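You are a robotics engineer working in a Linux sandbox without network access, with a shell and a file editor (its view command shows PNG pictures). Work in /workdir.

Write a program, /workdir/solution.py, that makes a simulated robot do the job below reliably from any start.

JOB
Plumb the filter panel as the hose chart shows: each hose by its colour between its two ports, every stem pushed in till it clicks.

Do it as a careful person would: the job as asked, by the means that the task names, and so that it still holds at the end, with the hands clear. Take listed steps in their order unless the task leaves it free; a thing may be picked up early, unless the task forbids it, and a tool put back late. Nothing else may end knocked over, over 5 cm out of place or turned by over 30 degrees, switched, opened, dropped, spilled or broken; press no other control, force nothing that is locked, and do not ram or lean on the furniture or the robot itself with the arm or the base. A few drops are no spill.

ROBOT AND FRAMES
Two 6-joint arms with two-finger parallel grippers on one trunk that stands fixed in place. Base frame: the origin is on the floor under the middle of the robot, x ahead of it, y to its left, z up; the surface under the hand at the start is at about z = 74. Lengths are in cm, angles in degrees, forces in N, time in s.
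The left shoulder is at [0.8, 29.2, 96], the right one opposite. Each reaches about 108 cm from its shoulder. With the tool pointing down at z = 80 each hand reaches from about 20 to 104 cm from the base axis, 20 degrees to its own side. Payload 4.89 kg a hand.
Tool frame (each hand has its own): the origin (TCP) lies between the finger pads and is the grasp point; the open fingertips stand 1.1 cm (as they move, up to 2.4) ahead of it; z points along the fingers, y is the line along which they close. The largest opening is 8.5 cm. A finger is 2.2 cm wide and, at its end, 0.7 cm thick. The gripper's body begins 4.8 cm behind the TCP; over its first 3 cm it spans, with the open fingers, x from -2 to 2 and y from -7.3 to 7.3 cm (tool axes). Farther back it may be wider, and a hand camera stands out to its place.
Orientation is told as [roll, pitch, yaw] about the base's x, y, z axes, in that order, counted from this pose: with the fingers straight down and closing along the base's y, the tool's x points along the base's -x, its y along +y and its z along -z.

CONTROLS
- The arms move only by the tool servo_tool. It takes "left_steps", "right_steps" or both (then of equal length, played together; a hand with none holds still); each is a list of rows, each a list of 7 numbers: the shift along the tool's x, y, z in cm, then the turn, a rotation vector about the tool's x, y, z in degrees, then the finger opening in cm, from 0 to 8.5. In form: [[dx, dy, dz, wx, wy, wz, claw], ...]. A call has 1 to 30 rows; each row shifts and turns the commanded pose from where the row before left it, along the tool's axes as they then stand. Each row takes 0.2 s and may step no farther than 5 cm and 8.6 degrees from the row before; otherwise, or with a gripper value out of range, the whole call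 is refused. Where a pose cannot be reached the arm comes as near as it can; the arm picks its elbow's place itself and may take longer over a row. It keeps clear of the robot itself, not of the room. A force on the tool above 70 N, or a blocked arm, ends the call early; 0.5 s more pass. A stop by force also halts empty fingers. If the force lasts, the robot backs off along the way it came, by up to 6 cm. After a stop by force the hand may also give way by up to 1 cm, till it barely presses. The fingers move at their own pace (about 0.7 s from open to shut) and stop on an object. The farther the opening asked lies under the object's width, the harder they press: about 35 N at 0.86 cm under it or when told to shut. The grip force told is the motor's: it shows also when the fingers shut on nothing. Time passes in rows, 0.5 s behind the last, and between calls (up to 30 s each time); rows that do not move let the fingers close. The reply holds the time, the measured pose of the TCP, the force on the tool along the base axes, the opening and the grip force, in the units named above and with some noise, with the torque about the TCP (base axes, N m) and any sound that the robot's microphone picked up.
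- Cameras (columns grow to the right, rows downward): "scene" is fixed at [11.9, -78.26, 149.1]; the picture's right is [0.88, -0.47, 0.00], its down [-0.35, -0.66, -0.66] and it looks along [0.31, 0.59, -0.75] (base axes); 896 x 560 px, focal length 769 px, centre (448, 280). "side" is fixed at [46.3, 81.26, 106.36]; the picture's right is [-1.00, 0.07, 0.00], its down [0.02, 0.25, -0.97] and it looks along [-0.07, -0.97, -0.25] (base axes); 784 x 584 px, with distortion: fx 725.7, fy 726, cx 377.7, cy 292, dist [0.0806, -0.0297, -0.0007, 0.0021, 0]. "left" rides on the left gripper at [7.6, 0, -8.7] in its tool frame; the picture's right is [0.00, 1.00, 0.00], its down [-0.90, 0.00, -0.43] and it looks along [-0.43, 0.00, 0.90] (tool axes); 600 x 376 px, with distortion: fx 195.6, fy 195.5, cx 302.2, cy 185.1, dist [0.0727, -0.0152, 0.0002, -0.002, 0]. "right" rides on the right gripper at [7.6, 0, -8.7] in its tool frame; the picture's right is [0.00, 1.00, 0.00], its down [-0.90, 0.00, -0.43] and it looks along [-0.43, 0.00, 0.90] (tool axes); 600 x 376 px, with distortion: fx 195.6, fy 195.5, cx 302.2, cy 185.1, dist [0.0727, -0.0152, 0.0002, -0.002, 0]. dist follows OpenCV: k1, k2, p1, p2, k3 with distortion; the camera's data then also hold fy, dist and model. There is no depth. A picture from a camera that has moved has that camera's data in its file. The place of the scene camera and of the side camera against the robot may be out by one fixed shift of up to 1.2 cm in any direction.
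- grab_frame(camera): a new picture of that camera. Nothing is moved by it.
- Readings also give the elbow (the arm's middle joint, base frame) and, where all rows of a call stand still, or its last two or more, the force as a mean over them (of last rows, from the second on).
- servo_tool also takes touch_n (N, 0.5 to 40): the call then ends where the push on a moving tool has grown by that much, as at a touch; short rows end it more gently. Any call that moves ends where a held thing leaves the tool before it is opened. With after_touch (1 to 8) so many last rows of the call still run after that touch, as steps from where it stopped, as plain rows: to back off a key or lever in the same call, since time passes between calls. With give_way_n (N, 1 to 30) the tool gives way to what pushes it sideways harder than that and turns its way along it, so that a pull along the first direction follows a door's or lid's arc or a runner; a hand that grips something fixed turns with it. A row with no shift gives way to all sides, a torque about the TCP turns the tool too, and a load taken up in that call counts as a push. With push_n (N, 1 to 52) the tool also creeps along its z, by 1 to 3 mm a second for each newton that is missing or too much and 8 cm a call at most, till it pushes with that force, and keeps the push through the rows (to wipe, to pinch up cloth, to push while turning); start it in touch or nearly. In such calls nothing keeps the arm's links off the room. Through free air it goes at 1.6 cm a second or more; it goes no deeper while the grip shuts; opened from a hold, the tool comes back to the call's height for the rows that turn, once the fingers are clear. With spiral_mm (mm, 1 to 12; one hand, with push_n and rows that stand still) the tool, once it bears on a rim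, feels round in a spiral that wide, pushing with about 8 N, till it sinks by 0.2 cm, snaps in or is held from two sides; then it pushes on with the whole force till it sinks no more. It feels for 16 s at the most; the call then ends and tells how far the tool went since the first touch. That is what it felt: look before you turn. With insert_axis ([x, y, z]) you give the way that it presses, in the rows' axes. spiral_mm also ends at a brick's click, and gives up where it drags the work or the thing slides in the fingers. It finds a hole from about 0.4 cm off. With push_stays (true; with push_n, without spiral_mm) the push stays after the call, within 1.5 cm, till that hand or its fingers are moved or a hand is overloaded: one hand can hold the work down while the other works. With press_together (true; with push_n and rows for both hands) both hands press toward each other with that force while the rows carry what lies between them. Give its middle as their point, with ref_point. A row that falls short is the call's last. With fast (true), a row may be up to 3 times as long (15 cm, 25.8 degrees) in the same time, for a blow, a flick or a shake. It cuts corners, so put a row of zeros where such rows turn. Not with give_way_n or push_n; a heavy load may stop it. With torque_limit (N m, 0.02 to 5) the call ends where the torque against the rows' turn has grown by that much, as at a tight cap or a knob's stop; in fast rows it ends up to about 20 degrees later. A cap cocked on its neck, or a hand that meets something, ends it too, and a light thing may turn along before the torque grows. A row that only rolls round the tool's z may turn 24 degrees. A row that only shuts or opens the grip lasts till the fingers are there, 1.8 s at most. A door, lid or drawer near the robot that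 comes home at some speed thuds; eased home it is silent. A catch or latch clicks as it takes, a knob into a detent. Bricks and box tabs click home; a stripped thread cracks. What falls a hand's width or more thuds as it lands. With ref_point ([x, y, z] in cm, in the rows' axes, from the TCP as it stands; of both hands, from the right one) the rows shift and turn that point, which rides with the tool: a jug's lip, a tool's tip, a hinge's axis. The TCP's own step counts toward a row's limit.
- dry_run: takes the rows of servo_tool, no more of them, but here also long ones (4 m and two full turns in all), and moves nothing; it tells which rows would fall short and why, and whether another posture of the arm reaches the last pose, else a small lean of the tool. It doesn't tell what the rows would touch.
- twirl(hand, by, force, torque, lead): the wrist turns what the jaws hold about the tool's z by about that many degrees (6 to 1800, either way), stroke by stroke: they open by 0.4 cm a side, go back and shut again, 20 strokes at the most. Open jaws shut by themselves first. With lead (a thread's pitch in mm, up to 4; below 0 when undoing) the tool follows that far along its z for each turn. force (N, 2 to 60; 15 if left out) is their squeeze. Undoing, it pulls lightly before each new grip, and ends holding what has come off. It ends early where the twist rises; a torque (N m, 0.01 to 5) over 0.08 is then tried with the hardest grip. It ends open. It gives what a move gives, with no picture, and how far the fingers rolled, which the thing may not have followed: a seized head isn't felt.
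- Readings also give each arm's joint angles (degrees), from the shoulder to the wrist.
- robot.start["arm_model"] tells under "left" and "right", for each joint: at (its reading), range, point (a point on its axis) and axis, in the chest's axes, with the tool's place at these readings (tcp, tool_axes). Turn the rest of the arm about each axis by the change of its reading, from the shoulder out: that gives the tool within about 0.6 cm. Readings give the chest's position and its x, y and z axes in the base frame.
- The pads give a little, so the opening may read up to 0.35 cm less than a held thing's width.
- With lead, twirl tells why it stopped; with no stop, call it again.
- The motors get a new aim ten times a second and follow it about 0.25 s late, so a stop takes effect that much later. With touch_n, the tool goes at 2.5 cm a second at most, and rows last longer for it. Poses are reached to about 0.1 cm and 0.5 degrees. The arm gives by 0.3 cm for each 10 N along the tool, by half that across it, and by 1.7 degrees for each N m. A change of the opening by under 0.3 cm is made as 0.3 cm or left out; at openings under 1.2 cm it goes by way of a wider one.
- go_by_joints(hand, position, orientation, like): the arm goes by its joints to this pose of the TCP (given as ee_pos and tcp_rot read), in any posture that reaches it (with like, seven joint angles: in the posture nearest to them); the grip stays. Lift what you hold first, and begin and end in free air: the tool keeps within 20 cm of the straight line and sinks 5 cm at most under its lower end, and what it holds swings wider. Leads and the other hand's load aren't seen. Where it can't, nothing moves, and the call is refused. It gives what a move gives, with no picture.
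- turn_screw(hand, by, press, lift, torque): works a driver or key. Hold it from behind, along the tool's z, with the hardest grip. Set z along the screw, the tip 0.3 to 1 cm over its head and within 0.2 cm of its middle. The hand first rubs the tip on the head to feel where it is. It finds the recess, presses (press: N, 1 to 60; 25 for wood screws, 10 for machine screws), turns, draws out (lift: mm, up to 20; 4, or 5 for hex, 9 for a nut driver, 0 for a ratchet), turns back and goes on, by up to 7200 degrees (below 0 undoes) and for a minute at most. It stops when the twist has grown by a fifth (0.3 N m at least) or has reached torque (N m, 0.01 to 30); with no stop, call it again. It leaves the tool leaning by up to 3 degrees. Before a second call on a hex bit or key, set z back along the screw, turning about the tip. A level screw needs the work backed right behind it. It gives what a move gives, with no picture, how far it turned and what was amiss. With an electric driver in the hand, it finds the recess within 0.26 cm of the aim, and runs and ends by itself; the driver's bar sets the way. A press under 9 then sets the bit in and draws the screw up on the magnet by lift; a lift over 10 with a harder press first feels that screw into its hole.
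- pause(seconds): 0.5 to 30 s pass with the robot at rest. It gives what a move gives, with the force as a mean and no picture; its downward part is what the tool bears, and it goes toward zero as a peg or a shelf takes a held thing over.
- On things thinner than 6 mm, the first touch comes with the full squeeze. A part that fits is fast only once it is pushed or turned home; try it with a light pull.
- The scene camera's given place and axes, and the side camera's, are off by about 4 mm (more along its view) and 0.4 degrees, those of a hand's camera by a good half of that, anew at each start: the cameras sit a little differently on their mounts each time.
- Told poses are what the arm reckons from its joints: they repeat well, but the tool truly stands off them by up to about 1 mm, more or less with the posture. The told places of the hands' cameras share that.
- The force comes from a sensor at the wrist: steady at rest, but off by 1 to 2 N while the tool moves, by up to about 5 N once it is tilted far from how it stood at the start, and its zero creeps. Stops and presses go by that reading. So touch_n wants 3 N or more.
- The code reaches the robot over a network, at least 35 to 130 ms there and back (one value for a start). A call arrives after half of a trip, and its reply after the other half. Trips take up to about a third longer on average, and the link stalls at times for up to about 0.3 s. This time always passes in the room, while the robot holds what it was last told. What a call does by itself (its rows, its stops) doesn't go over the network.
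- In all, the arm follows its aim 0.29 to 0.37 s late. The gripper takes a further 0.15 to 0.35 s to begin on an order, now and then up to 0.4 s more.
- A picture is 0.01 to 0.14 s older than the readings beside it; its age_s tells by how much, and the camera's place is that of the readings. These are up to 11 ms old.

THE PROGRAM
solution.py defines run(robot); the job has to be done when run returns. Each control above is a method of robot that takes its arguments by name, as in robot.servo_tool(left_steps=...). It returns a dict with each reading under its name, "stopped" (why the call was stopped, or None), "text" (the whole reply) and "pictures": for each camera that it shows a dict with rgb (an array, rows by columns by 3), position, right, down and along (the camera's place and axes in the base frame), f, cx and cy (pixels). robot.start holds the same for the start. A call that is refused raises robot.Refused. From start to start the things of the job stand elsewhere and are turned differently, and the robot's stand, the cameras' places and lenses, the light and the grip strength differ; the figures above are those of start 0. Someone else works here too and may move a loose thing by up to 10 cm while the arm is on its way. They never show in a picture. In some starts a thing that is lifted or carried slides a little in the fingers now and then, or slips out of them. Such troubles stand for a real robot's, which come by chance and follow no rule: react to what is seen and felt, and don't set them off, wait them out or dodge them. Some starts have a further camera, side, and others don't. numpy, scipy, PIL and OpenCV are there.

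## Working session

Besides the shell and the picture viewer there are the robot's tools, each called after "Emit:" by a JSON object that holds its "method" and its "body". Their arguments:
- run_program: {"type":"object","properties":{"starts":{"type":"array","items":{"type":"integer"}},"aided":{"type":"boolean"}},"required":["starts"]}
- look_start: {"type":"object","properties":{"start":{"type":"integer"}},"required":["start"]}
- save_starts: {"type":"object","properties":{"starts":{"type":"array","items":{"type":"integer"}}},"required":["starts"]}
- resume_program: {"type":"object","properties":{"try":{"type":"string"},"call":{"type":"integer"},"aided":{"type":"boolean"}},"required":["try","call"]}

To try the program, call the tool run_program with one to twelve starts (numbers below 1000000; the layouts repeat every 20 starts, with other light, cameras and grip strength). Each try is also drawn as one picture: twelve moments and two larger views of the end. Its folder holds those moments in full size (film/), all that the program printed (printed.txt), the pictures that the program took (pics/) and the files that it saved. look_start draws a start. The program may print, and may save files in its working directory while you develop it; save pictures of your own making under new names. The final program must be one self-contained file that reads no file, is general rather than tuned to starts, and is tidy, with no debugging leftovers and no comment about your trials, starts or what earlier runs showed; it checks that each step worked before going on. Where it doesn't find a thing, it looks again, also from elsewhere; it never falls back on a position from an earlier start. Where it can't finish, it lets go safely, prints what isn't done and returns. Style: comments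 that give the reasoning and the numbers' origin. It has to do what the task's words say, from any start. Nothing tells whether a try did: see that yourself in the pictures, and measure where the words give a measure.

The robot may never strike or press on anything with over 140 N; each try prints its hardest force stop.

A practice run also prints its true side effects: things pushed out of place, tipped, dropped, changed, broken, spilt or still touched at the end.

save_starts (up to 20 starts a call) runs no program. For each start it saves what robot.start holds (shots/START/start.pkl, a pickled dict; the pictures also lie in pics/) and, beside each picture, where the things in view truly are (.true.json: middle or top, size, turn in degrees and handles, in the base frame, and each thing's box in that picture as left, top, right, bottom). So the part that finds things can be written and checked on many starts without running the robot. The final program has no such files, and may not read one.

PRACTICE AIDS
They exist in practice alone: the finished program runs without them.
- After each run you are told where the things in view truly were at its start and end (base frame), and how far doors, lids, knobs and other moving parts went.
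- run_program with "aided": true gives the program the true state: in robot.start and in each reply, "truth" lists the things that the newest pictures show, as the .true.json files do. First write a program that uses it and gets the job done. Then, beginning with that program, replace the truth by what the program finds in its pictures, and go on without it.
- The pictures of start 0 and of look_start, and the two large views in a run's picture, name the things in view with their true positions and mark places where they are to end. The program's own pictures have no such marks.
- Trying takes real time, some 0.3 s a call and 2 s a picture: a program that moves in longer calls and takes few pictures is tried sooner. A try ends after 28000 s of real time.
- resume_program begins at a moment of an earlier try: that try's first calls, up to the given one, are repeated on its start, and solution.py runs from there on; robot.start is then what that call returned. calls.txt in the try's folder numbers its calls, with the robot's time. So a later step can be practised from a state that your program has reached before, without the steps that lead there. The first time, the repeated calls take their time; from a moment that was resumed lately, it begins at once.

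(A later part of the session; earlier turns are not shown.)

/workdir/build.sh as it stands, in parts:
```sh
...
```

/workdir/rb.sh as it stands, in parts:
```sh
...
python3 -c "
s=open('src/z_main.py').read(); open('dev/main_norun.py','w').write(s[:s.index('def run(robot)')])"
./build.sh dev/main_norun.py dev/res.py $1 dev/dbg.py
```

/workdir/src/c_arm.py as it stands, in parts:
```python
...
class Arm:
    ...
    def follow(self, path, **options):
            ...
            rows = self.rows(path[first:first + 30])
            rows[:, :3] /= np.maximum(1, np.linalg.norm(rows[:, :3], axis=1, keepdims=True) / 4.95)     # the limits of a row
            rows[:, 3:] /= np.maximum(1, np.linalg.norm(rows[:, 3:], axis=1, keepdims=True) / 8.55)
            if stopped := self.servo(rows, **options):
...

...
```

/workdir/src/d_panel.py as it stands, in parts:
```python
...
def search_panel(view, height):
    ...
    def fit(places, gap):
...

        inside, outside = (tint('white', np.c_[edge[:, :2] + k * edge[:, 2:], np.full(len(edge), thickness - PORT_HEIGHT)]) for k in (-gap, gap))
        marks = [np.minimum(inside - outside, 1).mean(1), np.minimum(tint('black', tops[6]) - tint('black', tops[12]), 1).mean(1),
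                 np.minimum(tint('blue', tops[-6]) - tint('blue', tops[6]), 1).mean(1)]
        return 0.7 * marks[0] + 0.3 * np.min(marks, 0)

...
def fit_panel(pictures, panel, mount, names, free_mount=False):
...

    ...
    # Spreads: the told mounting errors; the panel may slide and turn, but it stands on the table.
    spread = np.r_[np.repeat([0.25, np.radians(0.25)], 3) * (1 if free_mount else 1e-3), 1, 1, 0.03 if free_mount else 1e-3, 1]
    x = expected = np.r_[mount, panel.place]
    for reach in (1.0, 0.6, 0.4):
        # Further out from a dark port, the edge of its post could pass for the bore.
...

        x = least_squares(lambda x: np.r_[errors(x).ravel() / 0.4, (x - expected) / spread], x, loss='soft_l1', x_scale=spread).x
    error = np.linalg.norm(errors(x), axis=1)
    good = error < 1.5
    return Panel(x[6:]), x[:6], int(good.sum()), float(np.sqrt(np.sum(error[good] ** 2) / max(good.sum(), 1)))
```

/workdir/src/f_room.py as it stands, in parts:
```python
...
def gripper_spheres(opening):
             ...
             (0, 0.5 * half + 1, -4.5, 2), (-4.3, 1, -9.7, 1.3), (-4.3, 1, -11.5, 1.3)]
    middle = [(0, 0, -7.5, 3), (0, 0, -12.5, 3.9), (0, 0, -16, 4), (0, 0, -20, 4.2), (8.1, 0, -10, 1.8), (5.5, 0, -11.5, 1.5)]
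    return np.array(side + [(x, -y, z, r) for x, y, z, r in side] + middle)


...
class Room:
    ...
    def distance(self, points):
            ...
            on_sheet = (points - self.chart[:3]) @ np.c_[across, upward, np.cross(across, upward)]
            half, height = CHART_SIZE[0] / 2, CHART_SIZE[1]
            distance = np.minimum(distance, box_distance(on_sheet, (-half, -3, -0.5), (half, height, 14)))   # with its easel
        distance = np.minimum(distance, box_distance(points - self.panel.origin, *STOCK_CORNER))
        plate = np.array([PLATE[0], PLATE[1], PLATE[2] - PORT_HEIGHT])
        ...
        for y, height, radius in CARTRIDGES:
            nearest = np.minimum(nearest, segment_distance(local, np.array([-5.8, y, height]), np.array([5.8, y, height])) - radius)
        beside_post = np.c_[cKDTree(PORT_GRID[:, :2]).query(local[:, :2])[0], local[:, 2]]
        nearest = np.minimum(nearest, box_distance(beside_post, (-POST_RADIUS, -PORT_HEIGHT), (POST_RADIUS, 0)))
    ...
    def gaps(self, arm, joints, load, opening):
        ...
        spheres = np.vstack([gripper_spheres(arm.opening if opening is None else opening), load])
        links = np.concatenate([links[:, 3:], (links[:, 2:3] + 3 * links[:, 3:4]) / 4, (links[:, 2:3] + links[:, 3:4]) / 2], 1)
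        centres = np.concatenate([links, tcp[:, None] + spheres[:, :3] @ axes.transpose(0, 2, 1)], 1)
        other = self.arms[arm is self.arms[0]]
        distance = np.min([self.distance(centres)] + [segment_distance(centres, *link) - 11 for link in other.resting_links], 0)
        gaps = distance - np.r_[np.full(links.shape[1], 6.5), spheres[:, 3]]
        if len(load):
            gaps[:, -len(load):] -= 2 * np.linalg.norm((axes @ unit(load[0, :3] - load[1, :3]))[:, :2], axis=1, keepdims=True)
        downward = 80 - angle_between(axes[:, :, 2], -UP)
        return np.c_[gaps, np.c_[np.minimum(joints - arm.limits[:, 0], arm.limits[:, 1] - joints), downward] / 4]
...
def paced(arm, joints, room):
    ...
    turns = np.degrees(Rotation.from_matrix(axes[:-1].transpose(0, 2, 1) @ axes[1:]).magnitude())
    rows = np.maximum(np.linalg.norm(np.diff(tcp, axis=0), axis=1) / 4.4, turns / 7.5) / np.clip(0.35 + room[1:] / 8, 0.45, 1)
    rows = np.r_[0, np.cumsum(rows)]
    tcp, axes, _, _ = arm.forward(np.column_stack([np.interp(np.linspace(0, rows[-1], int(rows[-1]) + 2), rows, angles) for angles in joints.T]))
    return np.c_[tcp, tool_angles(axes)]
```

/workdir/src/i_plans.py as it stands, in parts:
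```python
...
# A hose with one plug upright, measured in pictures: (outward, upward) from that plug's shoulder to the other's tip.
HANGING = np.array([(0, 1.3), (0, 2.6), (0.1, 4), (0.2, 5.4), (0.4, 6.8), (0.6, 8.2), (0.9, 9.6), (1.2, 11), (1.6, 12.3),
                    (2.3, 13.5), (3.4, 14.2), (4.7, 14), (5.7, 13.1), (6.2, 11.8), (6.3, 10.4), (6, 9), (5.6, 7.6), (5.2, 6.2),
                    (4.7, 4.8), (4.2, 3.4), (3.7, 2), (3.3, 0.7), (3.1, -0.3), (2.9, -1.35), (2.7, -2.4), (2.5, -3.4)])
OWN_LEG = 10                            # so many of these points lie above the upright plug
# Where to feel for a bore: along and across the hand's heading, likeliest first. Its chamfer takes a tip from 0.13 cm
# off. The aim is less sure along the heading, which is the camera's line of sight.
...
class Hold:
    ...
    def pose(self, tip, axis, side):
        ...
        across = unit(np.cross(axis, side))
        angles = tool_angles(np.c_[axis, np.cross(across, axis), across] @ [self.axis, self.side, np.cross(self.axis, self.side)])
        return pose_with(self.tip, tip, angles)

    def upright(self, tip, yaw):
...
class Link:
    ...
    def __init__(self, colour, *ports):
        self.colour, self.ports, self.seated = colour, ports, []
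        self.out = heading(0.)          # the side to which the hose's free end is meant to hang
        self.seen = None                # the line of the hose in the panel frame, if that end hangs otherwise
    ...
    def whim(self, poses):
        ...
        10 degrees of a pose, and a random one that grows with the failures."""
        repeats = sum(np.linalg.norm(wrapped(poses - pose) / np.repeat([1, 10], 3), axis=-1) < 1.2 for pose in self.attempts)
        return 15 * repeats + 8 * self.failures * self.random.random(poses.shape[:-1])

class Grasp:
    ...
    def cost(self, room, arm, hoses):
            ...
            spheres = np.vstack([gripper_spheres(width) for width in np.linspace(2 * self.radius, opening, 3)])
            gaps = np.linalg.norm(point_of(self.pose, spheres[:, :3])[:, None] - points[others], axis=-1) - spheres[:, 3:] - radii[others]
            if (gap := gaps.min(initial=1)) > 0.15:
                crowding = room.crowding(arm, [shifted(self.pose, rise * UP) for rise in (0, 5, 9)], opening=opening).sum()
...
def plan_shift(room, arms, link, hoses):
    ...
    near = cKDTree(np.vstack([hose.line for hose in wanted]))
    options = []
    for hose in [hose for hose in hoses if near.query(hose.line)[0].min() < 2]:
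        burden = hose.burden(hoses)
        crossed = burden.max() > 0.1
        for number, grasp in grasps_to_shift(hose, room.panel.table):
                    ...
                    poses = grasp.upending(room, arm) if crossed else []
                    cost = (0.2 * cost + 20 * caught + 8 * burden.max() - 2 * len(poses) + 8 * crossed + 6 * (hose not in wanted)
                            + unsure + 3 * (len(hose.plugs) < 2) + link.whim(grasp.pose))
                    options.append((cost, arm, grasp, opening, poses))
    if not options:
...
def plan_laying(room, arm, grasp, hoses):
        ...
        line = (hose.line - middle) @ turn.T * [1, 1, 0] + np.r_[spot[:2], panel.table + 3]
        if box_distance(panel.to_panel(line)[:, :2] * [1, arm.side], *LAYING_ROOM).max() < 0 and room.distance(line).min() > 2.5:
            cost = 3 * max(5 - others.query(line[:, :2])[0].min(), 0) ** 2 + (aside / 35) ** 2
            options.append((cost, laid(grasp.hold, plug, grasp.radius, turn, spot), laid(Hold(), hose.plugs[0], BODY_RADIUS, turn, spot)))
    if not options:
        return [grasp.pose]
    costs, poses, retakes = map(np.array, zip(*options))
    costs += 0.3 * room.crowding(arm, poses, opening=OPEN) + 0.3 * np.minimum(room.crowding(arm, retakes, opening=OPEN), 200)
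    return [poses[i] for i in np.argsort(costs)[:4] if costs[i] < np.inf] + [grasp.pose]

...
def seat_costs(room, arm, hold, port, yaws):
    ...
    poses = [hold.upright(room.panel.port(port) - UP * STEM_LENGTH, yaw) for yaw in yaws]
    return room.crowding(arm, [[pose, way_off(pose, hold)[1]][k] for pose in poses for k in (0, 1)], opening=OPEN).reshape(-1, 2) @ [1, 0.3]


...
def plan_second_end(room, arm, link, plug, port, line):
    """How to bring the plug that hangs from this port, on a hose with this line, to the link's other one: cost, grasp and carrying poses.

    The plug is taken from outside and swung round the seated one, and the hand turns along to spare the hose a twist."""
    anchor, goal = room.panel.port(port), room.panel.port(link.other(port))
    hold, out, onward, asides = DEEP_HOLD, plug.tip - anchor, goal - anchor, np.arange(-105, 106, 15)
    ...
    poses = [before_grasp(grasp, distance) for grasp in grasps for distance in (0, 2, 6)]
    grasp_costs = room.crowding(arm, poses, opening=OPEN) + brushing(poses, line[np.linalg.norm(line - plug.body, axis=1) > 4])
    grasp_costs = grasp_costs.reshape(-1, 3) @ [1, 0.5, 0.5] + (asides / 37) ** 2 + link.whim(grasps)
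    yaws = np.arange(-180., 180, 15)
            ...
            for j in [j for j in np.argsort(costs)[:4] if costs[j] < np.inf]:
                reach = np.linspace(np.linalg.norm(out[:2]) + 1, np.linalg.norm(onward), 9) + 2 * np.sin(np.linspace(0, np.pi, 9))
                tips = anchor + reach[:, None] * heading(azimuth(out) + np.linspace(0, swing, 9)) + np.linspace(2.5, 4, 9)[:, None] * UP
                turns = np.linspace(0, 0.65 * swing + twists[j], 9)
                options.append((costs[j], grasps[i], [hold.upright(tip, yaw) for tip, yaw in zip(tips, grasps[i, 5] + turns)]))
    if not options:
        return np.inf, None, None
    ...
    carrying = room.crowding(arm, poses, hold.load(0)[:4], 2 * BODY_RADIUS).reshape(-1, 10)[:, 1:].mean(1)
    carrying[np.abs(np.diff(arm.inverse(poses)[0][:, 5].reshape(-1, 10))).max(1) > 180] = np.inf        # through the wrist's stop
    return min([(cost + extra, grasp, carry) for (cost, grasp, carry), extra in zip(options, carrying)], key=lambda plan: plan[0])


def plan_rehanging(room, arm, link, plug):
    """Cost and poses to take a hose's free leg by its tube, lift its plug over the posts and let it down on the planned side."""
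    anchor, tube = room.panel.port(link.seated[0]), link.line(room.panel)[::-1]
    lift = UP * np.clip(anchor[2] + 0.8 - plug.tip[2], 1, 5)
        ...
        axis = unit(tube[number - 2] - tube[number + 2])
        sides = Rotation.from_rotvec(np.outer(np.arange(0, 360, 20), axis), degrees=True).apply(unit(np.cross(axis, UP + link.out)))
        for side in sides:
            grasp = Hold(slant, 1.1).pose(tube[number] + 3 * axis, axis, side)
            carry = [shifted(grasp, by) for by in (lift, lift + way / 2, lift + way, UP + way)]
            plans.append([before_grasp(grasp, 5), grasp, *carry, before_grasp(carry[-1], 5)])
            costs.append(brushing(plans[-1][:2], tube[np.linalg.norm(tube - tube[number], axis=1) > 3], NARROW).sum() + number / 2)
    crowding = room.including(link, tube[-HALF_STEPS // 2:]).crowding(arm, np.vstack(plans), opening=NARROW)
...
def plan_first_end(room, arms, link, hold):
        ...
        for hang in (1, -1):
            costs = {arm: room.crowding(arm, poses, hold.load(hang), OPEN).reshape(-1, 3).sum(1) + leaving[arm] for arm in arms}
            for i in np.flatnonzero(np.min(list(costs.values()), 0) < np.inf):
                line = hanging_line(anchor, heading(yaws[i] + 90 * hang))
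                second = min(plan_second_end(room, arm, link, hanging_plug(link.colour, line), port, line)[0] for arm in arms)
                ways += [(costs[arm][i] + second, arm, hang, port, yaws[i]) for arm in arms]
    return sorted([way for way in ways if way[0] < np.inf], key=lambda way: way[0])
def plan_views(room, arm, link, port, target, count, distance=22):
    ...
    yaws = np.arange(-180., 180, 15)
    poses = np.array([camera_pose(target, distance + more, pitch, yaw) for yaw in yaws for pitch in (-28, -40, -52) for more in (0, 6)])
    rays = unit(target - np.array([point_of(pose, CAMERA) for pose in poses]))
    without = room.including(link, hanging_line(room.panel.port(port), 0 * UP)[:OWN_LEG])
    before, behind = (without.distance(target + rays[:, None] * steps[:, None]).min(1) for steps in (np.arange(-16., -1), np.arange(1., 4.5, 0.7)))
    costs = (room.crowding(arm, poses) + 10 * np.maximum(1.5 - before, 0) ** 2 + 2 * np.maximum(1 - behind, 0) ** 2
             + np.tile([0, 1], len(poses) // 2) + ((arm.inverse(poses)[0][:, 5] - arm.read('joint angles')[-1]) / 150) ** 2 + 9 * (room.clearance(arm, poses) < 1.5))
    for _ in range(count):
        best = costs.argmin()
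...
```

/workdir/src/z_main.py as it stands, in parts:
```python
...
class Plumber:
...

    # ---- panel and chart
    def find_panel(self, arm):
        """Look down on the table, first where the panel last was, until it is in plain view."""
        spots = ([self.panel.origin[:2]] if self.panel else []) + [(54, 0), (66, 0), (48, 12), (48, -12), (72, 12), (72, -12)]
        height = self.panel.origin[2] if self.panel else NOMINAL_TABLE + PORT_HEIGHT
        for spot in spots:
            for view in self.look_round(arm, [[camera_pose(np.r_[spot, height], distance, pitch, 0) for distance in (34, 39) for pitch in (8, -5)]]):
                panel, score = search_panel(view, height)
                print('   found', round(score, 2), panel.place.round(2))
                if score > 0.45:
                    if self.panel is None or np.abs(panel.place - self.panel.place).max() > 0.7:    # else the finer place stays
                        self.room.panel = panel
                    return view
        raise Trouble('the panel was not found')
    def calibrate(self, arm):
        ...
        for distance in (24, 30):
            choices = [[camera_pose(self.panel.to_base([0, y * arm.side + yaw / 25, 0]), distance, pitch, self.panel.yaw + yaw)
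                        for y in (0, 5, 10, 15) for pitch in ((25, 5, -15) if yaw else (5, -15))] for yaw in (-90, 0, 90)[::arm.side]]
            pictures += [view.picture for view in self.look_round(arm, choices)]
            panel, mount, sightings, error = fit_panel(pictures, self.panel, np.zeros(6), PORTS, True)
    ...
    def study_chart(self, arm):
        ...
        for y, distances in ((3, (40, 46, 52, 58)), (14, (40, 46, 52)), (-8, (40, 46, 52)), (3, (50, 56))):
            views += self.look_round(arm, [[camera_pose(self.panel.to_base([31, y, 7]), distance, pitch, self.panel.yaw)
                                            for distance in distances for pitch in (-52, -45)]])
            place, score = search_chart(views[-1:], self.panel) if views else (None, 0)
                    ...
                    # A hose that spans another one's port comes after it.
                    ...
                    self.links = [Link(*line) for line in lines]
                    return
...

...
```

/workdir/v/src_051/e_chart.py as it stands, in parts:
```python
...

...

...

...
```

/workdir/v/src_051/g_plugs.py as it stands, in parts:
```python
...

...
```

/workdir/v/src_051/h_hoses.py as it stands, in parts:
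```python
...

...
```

```bash
cd /workdir && ./build.sh && cp solution.py v/prewrap.py && cp -r src v/src_prewrap && python3 - <<'E'
import sys; sys.path.insert(0,'dev')
from ed import sub
sub('src/c_arm.py',
("""            rows[:, :3] /= np.maximum(1, np.linalg.norm(rows[:, :3], axis=1, keepdims=True) / 4.95)     # the limits of a row
""","""            rows[:, :3] /= np.maximum(1, np.linalg.norm(rows[:, :3], axis=1, keepdims=True) / 4.95)     # a row's limits
"""))
sub('src/d_panel.py',
("""        inside, outside = (tint('white', np.c_[edge[:, :2] + k * edge[:, 2:], np.full(len(edge), thickness - PORT_HEIGHT)]) for k in (-gap, gap))
        marks = [np.minimum(inside - outside, 1).mean(1), np.minimum(tint('black', tops[6]) - tint('black', tops[12]), 1).mean(1),
""","""        level = np.full(len(edge), thickness - PORT_HEIGHT)
        inside, outside = (tint('white', np.c_[edge[:, :2] + k * edge[:, 2:], level]) for k in (-gap, gap))
        marks = [np.minimum(inside - outside, 1).mean(1),
                 np.minimum(tint('black', tops[6]) - tint('black', tops[12]), 1).mean(1),
"""),
("""    spread = np.r_[np.repeat([0.25, np.radians(0.25)], 3) * (1 if free_mount else 1e-3), 1, 1, 0.03 if free_mount else 1e-3, 1]
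""","""    spread = np.r_[np.repeat([0.25, np.radians(0.25)], 3) * (1 if free_mount else 1e-3),
                   1, 1, 0.03 if free_mount else 1e-3, 1]
"""),
("""        x = least_squares(lambda x: np.r_[errors(x).ravel() / 0.4, (x - expected) / spread], x, loss='soft_l1', x_scale=spread).x
""","""        x = least_squares(lambda x: np.r_[errors(x).ravel() / 0.4, (x - expected) / spread], x,
                          loss='soft_l1', x_scale=spread).x
"""))
sub('src/e_chart.py',
("""    weights = np.concatenate([np.full(len(part), weight / len(part)) for part, weight in ((inside, 1), (outside, -0.5), (circles, -0.5))])
""","""    weights = np.concatenate([np.full(len(part), weight / len(part))
                              for part, weight in ((inside, 1), (outside, -0.5), (circles, -0.5))])
"""),
("""        marks = [np.mean([np.minimum(view.sample(view.tint(colour), chart_points(places, spots + [CHART_PORTS[port][0], 0])) @ weights, 1)
                          for view in views], 0) for colour, port in (('black', 'CARBON IN'), ('blue', 'MEMBRANE IN'))]
""","""        marks = []
        for colour, port in (('black', 'CARBON IN'), ('blue', 'MEMBRANE IN')):
            points = chart_points(places, spots + [CHART_PORTS[port][0], 0])
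            marks.append(np.mean([np.minimum(view.sample(view.tint(colour), points) @ weights, 1) for view in views], 0))
"""),
("""        return np.linspace(a + 2.4 * unit(b - a), b + 2.4 * unit(a - b), 20) + [0, 2.9 * np.sign(a[1] - CHART_PORTS['PURE'][1])]
""","""        outward = np.sign(a[1] - CHART_PORTS['PURE'][1])
        return np.linspace(a + 2.4 * unit(b - a), b + 2.4 * unit(a - b), 20) + [0, 2.9 * outward]
"""),
("""        points = chart_points(place, line + (np.arange(-0.3, 0.31, 0.15)[:, None] + [0, -0.8, 0.8])[..., None, None] * across)
""","""        offsets = np.arange(-0.3, 0.31, 0.15)[:, None] + [0, -0.8, 0.8]
        points = chart_points(place, line + offsets[..., None, None] * across)
"""))
sub('src/f_room.py',
("""    middle = [(0, 0, -7.5, 3), (0, 0, -12.5, 3.9), (0, 0, -16, 4), (0, 0, -20, 4.2), (8.1, 0, -10, 1.8), (5.5, 0, -11.5, 1.5)]
""","""    middle = [(0, 0, -7.5, 3), (0, 0, -12.5, 3.9), (0, 0, -16, 4), (0, 0, -20, 4.2),
              (8.1, 0, -10, 1.8), (5.5, 0, -11.5, 1.5)]
"""),
("""            half, height = CHART_SIZE[0] / 2, CHART_SIZE[1]
            distance = np.minimum(distance, box_distance(on_sheet, (-half, -3, -0.5), (half, height, 14)))   # with its easel
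""","""            half, height, easel = CHART_SIZE[0] / 2, CHART_SIZE[1], 14
            distance = np.minimum(distance, box_distance(on_sheet, (-half, -3, -0.5), (half, height, easel)))
"""),
("""            nearest = np.minimum(nearest, segment_distance(local, np.array([-5.8, y, height]), np.array([5.8, y, height])) - radius)
""","""            ends = np.array([(-5.8, y, height), (5.8, y, height)])
            nearest = np.minimum(nearest, segment_distance(local, *ends) - radius)
"""),
("""        links = np.concatenate([links[:, 3:], (links[:, 2:3] + 3 * links[:, 3:4]) / 4, (links[:, 2:3] + links[:, 3:4]) / 2], 1)
""","""        elbow, wrist = links[:, 2:3], links[:, 3:4]
        links = np.concatenate([links[:, 3:], (elbow + 3 * wrist) / 4, (elbow + wrist) / 2], 1)
"""),
("""        other = self.arms[arm is self.arms[0]]
        distance = np.min([self.distance(centres)] + [segment_distance(centres, *link) - 11 for link in other.resting_links], 0)
""","""        other_arm = self.arms[arm is self.arms[0]].resting_links
        distance = np.min([self.distance(centres)] + [segment_distance(centres, *link) - 11 for link in other_arm], 0)
"""),
("""            gaps[:, -len(load):] -= 2 * np.linalg.norm((axes @ unit(load[0, :3] - load[1, :3]))[:, :2], axis=1, keepdims=True)
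""","""            plug_axes = axes @ unit(load[0, :3] - load[1, :3])
            gaps[:, -len(load):] -= 2 * np.linalg.norm(plug_axes[:, :2], axis=1, keepdims=True)
"""),
("""    rows = np.maximum(np.linalg.norm(np.diff(tcp, axis=0), axis=1) / 4.4, turns / 7.5) / np.clip(0.35 + room[1:] / 8, 0.45, 1)
    rows = np.r_[0, np.cumsum(rows)]
    tcp, axes, _, _ = arm.forward(np.column_stack([np.interp(np.linspace(0, rows[-1], int(rows[-1]) + 2), rows, angles) for angles in joints.T]))
""","""    speed = np.clip(0.35 + room[1:] / 8, 0.45, 1)
    rows = np.r_[0, np.cumsum(np.maximum(np.linalg.norm(np.diff(tcp, axis=0), axis=1) / 4.4, turns / 7.5) / speed)]
    even = np.linspace(0, rows[-1], int(rows[-1]) + 2)
    tcp, axes, _, _ = arm.forward(np.column_stack([np.interp(even, rows, angles) for angles in joints.T]))
"""))
sub('src/g_plugs.py',
("""        return np.minimum(view.sample(cv2.morphologyEx(core, cv2.MORPH_TOPHAT, np.ones((int(3.5 * width) | 1,) * 2)), places), 0.8)
""","""        patches = cv2.morphologyEx(core, cv2.MORPH_TOPHAT, np.ones((int(3.5 * width) | 1,) * 2))
        return np.minimum(view.sample(patches, places), 0.8)
"""),
("""    bodies, thick, axes = np.repeat(places[spots], len(axes), 0), np.repeat(thick[spots], len(axes)), np.tile(axes, (len(spots), 1))
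""","""    bodies, thick = np.repeat(places[spots], len(axes), 0), np.repeat(thick[spots], len(axes))
    axes = np.tile(axes, (len(spots), 1))
"""),
("""    promising = promising[first_in_cell(bodies[promising] / 1.2, 50)][:15000]      # large dark patches must not crowd plugs out
""","""    promising = promising[first_in_cell(bodies[promising] / 1.2, 50)][:15000]     # lest dark patches crowd plugs out
"""))
sub('src/h_hoses.py',
("""        kept = kept[first_in_cell(np.c_[points[:, :2], 2 * directions[:, :2]][kept], 5)][:400]    # one branch must not crowd others out
""","""        # One branch must not crowd the others out.
        kept = kept[first_in_cell(np.c_[points[:, :2], 2 * directions[:, :2]][kept], 5)][:400]
"""),
("""    plugs = [plug for plug in search_plugs(views, colour, places, heading(np.arange(0., 360, 15)), unrest, 12) if plug.score > 0.5]
    halves = [(plug, *trace_tube(views, plug, HALF_STEPS, aloft)) for plug in plugs]
""","""    plugs = search_plugs(views, colour, places, heading(np.arange(0., 360, 15)), unrest, 12)
    halves = [(plug, *trace_tube(views, plug, HALF_STEPS, aloft)) for plug in plugs if plug.score > 0.5]
"""),
("""        miss = np.linalg.norm(paths[:, None, -1] - others[:, -1], axis=-1) + angle_between(directions[:, None], -backward) / 60
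""","""        miss = (np.linalg.norm(paths[:, None, -1] - others[:, -1], axis=-1)
                + angle_between(directions[:, None], -backward) / 60)
"""),
("""            hoses.append(Hose([plug, other], np.vstack([paths[i, :-1], (paths[i, -1] + others[j, -1]) / 2, others[j, -2::-1]]), rating[i, j]))
""","""            tube = np.vstack([paths[i, :-1], (paths[i, -1] + others[j, -1]) / 2, others[j, -2::-1]])
            hoses.append(Hose([plug, other], tube, rating[i, j]))
"""),
("""        if not any(np.linalg.norm(plug.tip - end.tip) < 1.1 for other in hoses for end in other.plugs for plug in hose.plugs):
""","""        tips = [plug.tip for other in hoses for plug in other.plugs]
        if not any(np.linalg.norm(plug.tip - tip) < 1.1 for tip in tips for plug in hose.plugs):
"""),
("""        own_views = sum(segment_distance(seated + BODY_LENGTH / 2 * UP, view.centre, 2 * plug.body - view.centre).min() > 0.9 for view in views)
""","""        bodies = seated + BODY_LENGTH / 2 * UP
        own_views = sum(segment_distance(bodies, view.centre, 2 * plug.body - view.centre).min() > 0.9 for view in views)
"""))
sub('src/i_plans.py',
("""HANGING = np.array([(0, 1.3), (0, 2.6), (0.1, 4), (0.2, 5.4), (0.4, 6.8), (0.6, 8.2), (0.9, 9.6), (1.2, 11), (1.6, 12.3),
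                    (2.3, 13.5), (3.4, 14.2), (4.7, 14), (5.7, 13.1), (6.2, 11.8), (6.3, 10.4), (6, 9), (5.6, 7.6), (5.2, 6.2),
                    (4.7, 4.8), (4.2, 3.4), (3.7, 2), (3.3, 0.7), (3.1, -0.3), (2.9, -1.35), (2.7, -2.4), (2.5, -3.4)])
""","""HANGING = np.array([(0, 1.3), (0, 2.6), (0.1, 4), (0.2, 5.4), (0.4, 6.8), (0.6, 8.2), (0.9, 9.6), (1.2, 11), (1.6, 12.3),
                    (2.3, 13.5), (3.4, 14.2), (4.7, 14), (5.7, 13.1), (6.2, 11.8), (6.3, 10.4), (6, 9), (5.6, 7.6),
                    (5.2, 6.2), (4.7, 4.8), (4.2, 3.4), (3.7, 2), (3.3, 0.7), (3.1, -0.3), (2.9, -1.35), (2.7, -2.4),
                    (2.5, -3.4)])
"""),
("""        angles = tool_angles(np.c_[axis, np.cross(across, axis), across] @ [self.axis, self.side, np.cross(self.axis, self.side)])
        return pose_with(self.tip, tip, angles)
""","""        in_tool = [self.axis, self.side, np.cross(self.axis, self.side)]
        return pose_with(self.tip, tip, tool_angles(np.c_[axis, np.cross(across, axis), across] @ in_tool))
"""),
("""        repeats = sum(np.linalg.norm(wrapped(poses - pose) / np.repeat([1, 10], 3), axis=-1) < 1.2 for pose in self.attempts)
""","""        scale = np.repeat([1, 10], 3)
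        repeats = sum(np.linalg.norm(wrapped(poses - pose) / scale, axis=-1) < 1.2 for pose in self.attempts)
"""),
("""            gaps = np.linalg.norm(point_of(self.pose, spheres[:, :3])[:, None] - points[others], axis=-1) - spheres[:, 3:] - radii[others]
""","""            centres = point_of(self.pose, spheres[:, :3])
            gaps = np.linalg.norm(centres[:, None] - points[others], axis=-1) - spheres[:, 3:] - radii[others]
"""),
("""                    cost = (0.2 * cost + 20 * caught + 8 * burden.max() - 2 * len(poses) + 8 * crossed + 6 * (hose not in wanted)
                            + unsure + 3 * (len(hose.plugs) < 2) + link.whim(grasp.pose))
""","""                    cost = (0.2 * cost + 20 * caught + 8 * burden.max() - 2 * len(poses) + 8 * crossed
                            + 6 * (hose not in wanted) + unsure + 3 * (len(hose.plugs) < 2) + link.whim(grasp.pose))
"""),
("""        if box_distance(panel.to_panel(line)[:, :2] * [1, arm.side], *LAYING_ROOM).max() < 0 and room.distance(line).min() > 2.5:
""","""        outside = box_distance(panel.to_panel(line)[:, :2] * [1, arm.side], *LAYING_ROOM).max()
        if outside < 0 and room.distance(line).min() > 2.5:
"""),
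("""            options.append((cost, laid(grasp.hold, plug, grasp.radius, turn, spot), laid(Hold(), hose.plugs[0], BODY_RADIUS, turn, spot)))
""","""            retake = laid(Hold(), hose.plugs[0], BODY_RADIUS, turn, spot)
            options.append((cost, laid(grasp.hold, plug, grasp.radius, turn, spot), retake))
"""),
("""    costs += 0.3 * room.crowding(arm, poses, opening=OPEN) + 0.3 * np.minimum(room.crowding(arm, retakes, opening=OPEN), 200)
""","""    costs += 0.3 * (room.crowding(arm, poses, opening=OPEN) + np.minimum(room.crowding(arm, retakes, opening=OPEN), 200))
"""),
("""    return room.crowding(arm, [[pose, way_off(pose, hold)[1]][k] for pose in poses for k in (0, 1)], opening=OPEN).reshape(-1, 2) @ [1, 0.3]
""","""    leaving = [way_off(pose, hold)[1] for pose in poses]
    return [1, 0.3] @ room.crowding(arm, poses + leaving, opening=OPEN).reshape(2, -1)
"""),
('''    """How to bring the plug that hangs from this port, on a hose with this line, to the link's other one: cost, grasp and carrying poses.

    The plug is taken from outside and swung round the seated one, and the hand turns along to spare the hose a twist."""
''','''    """Cost, grasp and carrying poses that bring a plug, which hangs from this port along this line, to the other port.

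    The plug is taken from outside and swung round the seated one, and the hand turns along to spare the hose a twist."""
'''),
("""    grasp_costs = room.crowding(arm, poses, opening=OPEN) + brushing(poses, line[np.linalg.norm(line - plug.body, axis=1) > 4])
""","""    tube = line[np.linalg.norm(line - plug.body, axis=1) > 4]
    grasp_costs = room.crowding(arm, poses, opening=OPEN) + brushing(poses, tube)
"""),
("""    options = []
    for i in np.argsort(grasp_costs)[:5]:
        for swing in (azimuth(onward) - azimuth(out)) % 360 + np.array([0, -360]):
""","""    share, options = np.linspace(0, 1, 9), []
    reach = np.linspace(np.linalg.norm(out[:2]) + 1, np.linalg.norm(onward), 9) + 2 * np.sin(np.pi * share)
    for swing in (azimuth(onward) - azimuth(out)) % 360 + np.array([0, -360]):
        tips = anchor + reach[:, None] * heading(azimuth(out) + swing * share) + np.outer(2.5 + 1.5 * share, UP)
        for i in np.argsort(grasp_costs)[:5]:
"""),
("""                reach = np.linspace(np.linalg.norm(out[:2]) + 1, np.linalg.norm(onward), 9) + 2 * np.sin(np.linspace(0, np.pi, 9))
                tips = anchor + reach[:, None] * heading(azimuth(out) + np.linspace(0, swing, 9)) + np.linspace(2.5, 4, 9)[:, None] * UP
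                turns = np.linspace(0, 0.65 * swing + twists[j], 9)
                options.append((costs[j], grasps[i], [hold.upright(tip, yaw) for tip, yaw in zip(tips, grasps[i, 5] + turns)]))
""","""                turning = grasps[i, 5] + (0.65 * swing + twists[j]) * share
                options.append((costs[j], grasps[i], [hold.upright(tip, yaw) for tip, yaw in zip(tips, turning)]))
"""),
("""    carrying[np.abs(np.diff(arm.inverse(poses)[0][:, 5].reshape(-1, 10))).max(1) > 180] = np.inf        # through the wrist's stop
    return min([(cost + extra, grasp, carry) for (cost, grasp, carry), extra in zip(options, carrying)], key=lambda plan: plan[0])
""","""    wrist = arm.inverse(poses)[0][:, 5].reshape(-1, 10)
    carrying[np.abs(np.diff(wrist)).max(1) > 180] = np.inf      # it would have to turn through its stop
    plans = [(cost + extra, grasp, carry) for (cost, grasp, carry), extra in zip(options, carrying)]
    return min(plans, key=lambda plan: plan[0])
"""),
('''    """Cost and poses to take a hose's free leg by its tube, lift its plug over the posts and let it down on the planned side."""
''','''    """Cost and poses to take a hose's free leg by its tube, lift its plug over the posts and let it down as planned."""
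'''),
("""        sides = Rotation.from_rotvec(np.outer(np.arange(0, 360, 20), axis), degrees=True).apply(unit(np.cross(axis, UP + link.out)))
        for side in sides:
""","""        rest = tube[np.linalg.norm(tube - tube[number], axis=1) > 3]
        all_round = Rotation.from_rotvec(np.outer(np.arange(0, 360, 20), axis), degrees=True)
        for side in all_round.apply(unit(np.cross(axis, UP + link.out))):
"""),
("""brushing(plans[-1][:2], tube[np.linalg.norm(tube - tube[number], axis=1) > 3], NARROW)""","""brushing(plans[-1][:2], rest, NARROW)"""),
("""            costs = {arm: room.crowding(arm, poses, hold.load(hang), OPEN).reshape(-1, 3).sum(1) + leaving[arm] for arm in arms}
""","""            load = hold.load(hang)
            costs = {arm: room.crowding(arm, poses, load, OPEN).reshape(-1, 3).sum(1) + leaving[arm] for arm in arms}
"""),
("""                second = min(plan_second_end(room, arm, link, hanging_plug(link.colour, line), port, line)[0] for arm in arms)
""","""                plug = hanging_plug(link.colour, line)
                second = min(plan_second_end(room, arm, link, plug, port, line)[0] for arm in arms)
"""),
("""    poses = np.array([camera_pose(target, distance + more, pitch, yaw) for yaw in yaws for pitch in (-28, -40, -52) for more in (0, 6)])
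""","""    poses = np.array([camera_pose(target, distance + more, pitch, yaw)
                      for yaw in yaws for pitch in (-28, -40, -52) for more in (0, 6)])
"""),
("""    before, behind = (without.distance(target + rays[:, None] * steps[:, None]).min(1) for steps in (np.arange(-16., -1), np.arange(1., 4.5, 0.7)))
""","""    before, behind = (without.distance(target + rays[:, None] * steps[:, None]).min(1)
                      for steps in (np.arange(-16., -1), np.arange(1., 4.5, 0.7)))
    wrist_turns = arm.inverse(poses)[0][:, 5] - arm.read('joint angles')[-1]
"""),
("""((arm.inverse(poses)[0][:, 5] - arm.read('joint angles')[-1]) / 150) ** 2""","""(wrist_turns / 150) ** 2"""))
sub('src/z_main.py',
("""        spots = ([self.panel.origin[:2]] if self.panel else []) + [(54, 0), (66, 0), (48, 12), (48, -12), (72, 12), (72, -12)]
        height = self.panel.origin[2] if self.panel else NOMINAL_TABLE + PORT_HEIGHT
        for spot in spots:
            for view in self.look_round(arm, [[camera_pose(np.r_[spot, height], distance, pitch, 0) for distance in (34, 39) for pitch in (8, -5)]]):
""","""        spots, height = [(54, 0), (66, 0), (48, 12), (48, -12), (72, 12), (72, -12)], NOMINAL_TABLE + PORT_HEIGHT
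        if self.panel:
            spots, height = [self.panel.origin[:2], *spots], self.panel.origin[2]
        for spot in spots:
            poses = [camera_pose(np.r_[spot, height], distance, pitch, 0) for distance in (34, 39) for pitch in (8, -5)]
            for view in self.look_round(arm, [poses]):
"""),
("""                    if self.panel is None or np.abs(panel.place - self.panel.place).max() > 0.7:    # else the finer place stays
                        self.room.panel = panel
""","""                    if self.panel is None or np.abs(panel.place - self.panel.place).max() > 0.7:
                        self.room.panel = panel         # else the finer place, found from the bores, stays
"""),
("""    # ---- panel and chart
""","""    def aim(self, point, distance, pitch, yaw):
        \"\"\"A camera pose, with its target and yaw in the panel frame.\"\"\"
        return camera_pose(self.panel.to_base(point), distance, pitch, self.panel.yaw + yaw)

    def views_of(self, arm, link, port, target, count, distance=22):
        return self.look_round(arm, [[pose] for pose in plan_views(self.room, arm, link, port, target, count, distance)])

    # ---- panel and chart
"""),
("""            choices = [[camera_pose(self.panel.to_base([0, y * arm.side + yaw / 25, 0]), distance, pitch, self.panel.yaw + yaw)
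                        for y in (0, 5, 10, 15) for pitch in ((25, 5, -15) if yaw else (5, -15))] for yaw in (-90, 0, 90)[::arm.side]]
""","""            choices = [[self.aim([0, y * arm.side + yaw / 25, 0], distance, pitch, yaw)
                        for y in (0, 5, 10, 15) for pitch in ((25, 5, -15) if yaw else (5, -15))]
                       for yaw in (-90, 0, 90)[::arm.side]]
"""),
("""            views += self.look_round(arm, [[camera_pose(self.panel.to_base([31, y, 7]), distance, pitch, self.panel.yaw)
""","""            views += self.look_round(arm, [[self.aim([31, y, 7], distance, pitch, 0)
"""),
("""                    lines.sort(key=lambda line: [-min(PORTS[port][1] for port in line[1:]), max(PORTS[port][1] for port in line[1:])])
                    self.links = [Link(*line) for line in lines]
""","""                    self.links = sorted((Link(*line) for line in lines), key=lambda link: (-min(link.rows), max(link.rows)))
"""),
('''        """The views of the table on one side of the panel (1 left, -1 right, 0 the middle), and the hoses that lie there."""
''','''        """Views of the table on one side of the panel (1 left, -1 right, 0 the middle), and the hoses that lie there."""
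'''),
("""camera_pose(self.panel.to_base([x - back, side * y, -PORT_HEIGHT]), distance, pitch, self.panel.yaw + 90 * side)""",
 """self.aim([x - back, side * y, -PORT_HEIGHT], distance, pitch, 90 * side)"""),
("""camera_pose(self.panel.to_base([x, y * arm.side, -4]), distance, pitch, self.panel.yaw + yaw)""",
 """self.aim([x, y * arm.side, -4], distance, pitch, yaw)"""),
("""        side = 1 if max(PORTS[port][1] for port in link.ports) >= 0 else -1
""","""        side = 1 if max(link.rows) >= 0 else -1
"""),
("""                        options += [(cost + extra + 10 * hose.overhang(plug) + link.whim(grasp.pose), arm, grasp, opening, port, yaw, hang)
""","""                        extra += 10 * hose.overhang(plug)
                        options += [(cost + extra + link.whim(grasp.pose), arm, grasp, opening, port, yaw, hang)
"""),
("""        whole = self.look_round(arm, [[pose] for pose in plan_views(self.room, arm, link, port, anchor + 6 * UP + 3 * link.out, 4, 29)])
""","""        whole = self.views_of(arm, link, port, anchor + 6 * UP + 3 * link.out, 4, 29)
"""),
("""self.look_round(arm, [[pose] for pose in plan_views(self.room, arm, link, port, guess.root, 2)])""","""self.views_of(arm, link, port, guess.root, 2)"""),
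("""        if cost == np.inf or (link.seen is not None and link.failures % 3 == 2):    # a stray plug gets two tries where it is
""","""        if cost == np.inf or (link.seen is not None and link.failures % 3 == 2):    # a stray plug gets two tries first
"""),
("""        arm.move(*carry, step=1.2, touch_n=8)       # it goes as far as the tube lets it; a harder pull could unseat the hose
""","""        arm.move(*carry, step=1.2, touch_n=8)       # as far as the tube lets it; a harder pull could unseat the hose
"""),
("""        views = self.look_round(arm, [[camera_pose(self.panel.to_base([0, y, 0]), distance, pitch, self.panel.yaw + yaw + more)
                                       for distance in (28, 33, 38) for pitch in (-35, -22) for more in (0, -np.sign(yaw) * 15)]
                                      for y, yaw in ((-10, 60), (-8, 10), (8, -10), (10, -60))[::-arm.side]])
""","""        choices = [[self.aim([0, y, 0], distance, pitch, yaw + more)
                    for distance in (28, 33, 38) for pitch in (-35, -22) for more in (0, -np.sign(yaw) * 15)]
                   for y, yaw in ((-10, 60), (-8, 10), (8, -10), (10, -60))[::-arm.side]]
        views = self.look_round(arm, choices)
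"""),
("""self.look_round(self.working, [[pose] for pose in plan_views(self.room, self.working, link, port, self.panel.port(port) + 2.6 * UP, 3)])""",
 """self.views_of(self.working, link, port, self.panel.port(port) + BODY_LENGTH * UP, 3)"""),
("""            pops = sum(arm.sounds.count('pop') for arm in self.arms)
""","""            pops = self.pops()
"""),
("""                sure = (not sure or any(len(link.seated) < 2 for link in self.links)) and pops == sum(arm.sounds.count('pop') for arm in self.arms)
""","""                sure = (not sure or any(len(link.seated) < 2 for link in self.links)) and self.pops() == pops
"""),
("""    def prepare(self):
""","""    def pops(self):
        \"\"\"How often a plug has been heard to come out of its port.\"\"\"
        return sum(arm.sounds.count('pop') for arm in self.arms)

    def prepare(self):
"""))
sub('src/i_plans.py',
("""        self.out = heading(0.)          # the side""","""        self.rows = [PORTS[port][1] for port in ports]
        self.out = heading(0.)          # the side"""))
E
./build.sh; grep -n '.\{126,\}' solution.py | cut -c1-200; python3 -m pyflakes solution.py 2>&1 | head; cat dev/dbg.py
```

```text
1759 solution.py
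1811 solution.py
python3.13: No module named pyflakes


import pickle, time, sys, traceback
_run = run
class Spy:
    """Logs every call; keeps the truth away from the program."""
    def __init__(s, robot):
        s.r, s.log, s.Refused = robot, [], robot.Refused
        s.start = {k: v for k, v in robot.start.items() if k != 'truth'}
    def __getattr__(s, name):
        def call(**k):
            rep = getattr(s.r, name)(**k)
            f = sys._getframe(1); chain = []
            while f and f.f_code.co_name != 'run':
                if not f.f_code.co_name.startswith('<') and f.f_code.co_name not in ('servo', 'follow', 'move', '_go2', 'lean'): chain.append(f.f_code.co_name)
                f = f.f_back
            e = {a: b for a, b in rep.items() if a not in ('pictures', 'text')}
            e.update(call=name, args=k, chain='/'.join(chain[::-1][1:]), n=len(s.log) + 1, real=time.time())
            if name == 'grab_frame': e['pic'] = {a: b for a, b in rep['pictures'][k['camera']].items() if a != 'rgb'}
            s.log.append(e)
            return {a: b for a, b in rep.items() if a != 'truth'}
        return call
_made = []
_init = Plumber.__init__
def _init2(self, robot): _init(self, robot); _made.append(self)
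Plumber.__init__ = _init2
_fails = []
_go = Plumber.go
def _go2(self, arm, pose, load=NO_LOAD):
    t = time.time(); ok = _go(self, arm, pose, load)
    if not ok: _fails.append(dict(n=len(_spy.log), arm=arm.name, start=arm.pose, goal=pose, load=load, opening=arm.opening, standing=list(self.room.standing.values())))
    return ok
Plumber.go = _go2
_check = Plumber.check_hold
def check_hold(self, arm, radius=BODY_RADIUS):
    if sys._getframe(1).f_code.co_name != 'seat': arm.look()
    _check(self, arm, radius)
Plumber.check_hold = check_hold
np.set_printoptions(suppress=True, linewidth=200)
_print = print
_lines = []
def print(*a):
    _lines.append(f'[{len(_spy.log)}] ' + ' '.join(map(str, a)))
    if not str(a[0]).startswith(' ') and not VERBOSE_OFF: _print(_lines[-1])
VERBOSE_OFF = True
def run(robot):
    global _spy
    _spy = spy = Spy(robot); t = time.time()
    try: _run(spy)
    except Exception as e:
        _lines.append(traceback.format_exc()); _print('CRASH', len(spy.log), repr(e)[:200])
    finally:
        p = _made[0]
        pickle.dump(dict(log=spy.log, start={k: v for k, v in robot.start.items() if k != 'pictures'}, mounts={a.name: a.mount for a in p.arms},
                         panel=p.panel and p.panel.place, chart=p.room.chart, fails=_fails), open('log.pkl', 'wb'))
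        open('lines.txt', 'w').write('\n'.join(_lines) + '\n'); _print('real', round(time.time() - t))
```

```bash
cd /workdir && ./build.sh && cp solution.py v/postwrap.py && cd dev && cat > t65.py <<'E'
import sys, importlib, pickle, numpy as np, cv2
sys.path.insert(0,'../v')
from logs import Run
from sv import survey_views, Rob
from t58 import LINKS
def flat(x):
    if isinstance(x,(list,tuple)): return [v for y in x for v in flat(y)]
    if isinstance(x,np.ndarray): return list(x.ravel())
    if x is None: return [-1]
    if hasattr(x,'line') and hasattr(x,'plugs'): return flat(x.line)
    if hasattr(x,'pose'): return flat(x.pose)
    if hasattr(x,'middle'): return flat([x.middle,x.axis])
    if isinstance(x,str): return [len(x)]
    return [x]
def results(M):
    out={}
    r=Run('051_start66'); P=M.Panel(r.P.place)
    view=lambda e:M.View(dict(e['pic'], rgb=np.ascontiguousarray(cv2.imread(e['file'])[..., ::-1])), r.mounts[e['args']['camera']])
    room=M.Room([M.Arm(Rob(r),'left'),M.Arm(Rob(r),'right')],P,r.chart); L=[M.Link(*l) for l in LINKS]
    for l in L[:4]: l.seated=list(l.ports); room.standing[l]=P.to_panel(l.line(P))
    V=[view(e) for e in survey_views(r,862)]
    places = P.to_base(np.vstack([M.level_grid([0, -29, z - 7.2], (36, 28), 0.3).reshape(-1, 3) for z in (0.7,1.6)])); above=room.distance(places)
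    out['hoses']=H=M.search_hoses(V, places[(above > 0.4) & (above < 1.7)], P.table)
    out['shift']=a,g,o,u=M.plan_shift(room,room.arms,L[5],H); out['lay']=M.plan_laying(room,a,g,H)
    out['first']=M.plan_first_end(room,room.arms,L[4],M.Hold())
    l=L[4]; l.seated=['PURE']; l.out=M.heading(-70.); line=l.line(P); plug=M.hanging_plug('blue',line); l.attempts.append(g.pose)
    out['second']=c,gr,carry=M.plan_second_end(room,a,l,plug,'PURE',line); out['rehang']=M.plan_rehanging(room,a,l,plug)
    out['views']=list(M.plan_views(room,a,l,'PURE',plug.root,4)); out['route']=room.route(a,M.before_grasp(gr,6)); out['route2']=room.route(a,carry[-1]+[0,0,9,0,0,0],M.Hold().load(1))
    v=[view(e) for e in r.pics if 'find_panel' in e['chain']][0]; p,s=M.search_panel(v,81.2); out['panel']=[p.place,s]
    v=[view(e) for e in r.pics if 'study_chart' in e['chain']]; out['chart']=pl,s=M.search_chart(v[-1:],P); out['read']=M.read_chart(v,pl)
    f=M.fit_panel([view(e).picture for e in r.pics if 'calibrate' in e['chain']][:3],P,np.zeros(6),M.PORTS,True); out['fit']=[f[0].place,*f[1:]]
    v=[view(e) for e in r.pics if 'find_hanging' in e['chain']][:2]
    out['hang']=M.search_hanging(v,M.hanging_plug('red',M.hanging_line(P.port('FEED'),M.heading(170.))),np.array([P.port('FEED')]),room)
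    return {k:np.array(flat(v),float) for k,v in out.items()}
A,B=(results(importlib.import_module(n)) for n in ('prewrap','postwrap'))
for k in A: print(k,A[k].shape,B[k].shape,np.abs(A[k]-B[k]).max() if A[k].shape==B[k].shape else 'DIFF')
E
python3 t65.py
```

```text
1811 solution.py
hoses (390,) (390,) 0.0
shift (13,) (13,) 0.0
lay (30,) (30,) 0.0
first (330,) (330,) 0.0
second (61,) (61,) 0.0
rehang (43,) (43,) 0.0
views (24,) (24,) 0.0
route (108,) (108,) 0.0
route2 (120,) (120,) 0.0
panel (5,) (5,) 0.0
chart (5,) (5,) 0.0
read (21,) (21,) 0.0
fit (12,) (12,) 0.0
hang (7,) (7,) 0.0
```

```bash
cd /workdir && ./build.sh src/z_main.py dev/dbg.py
```

```text
1892 solution.py
```

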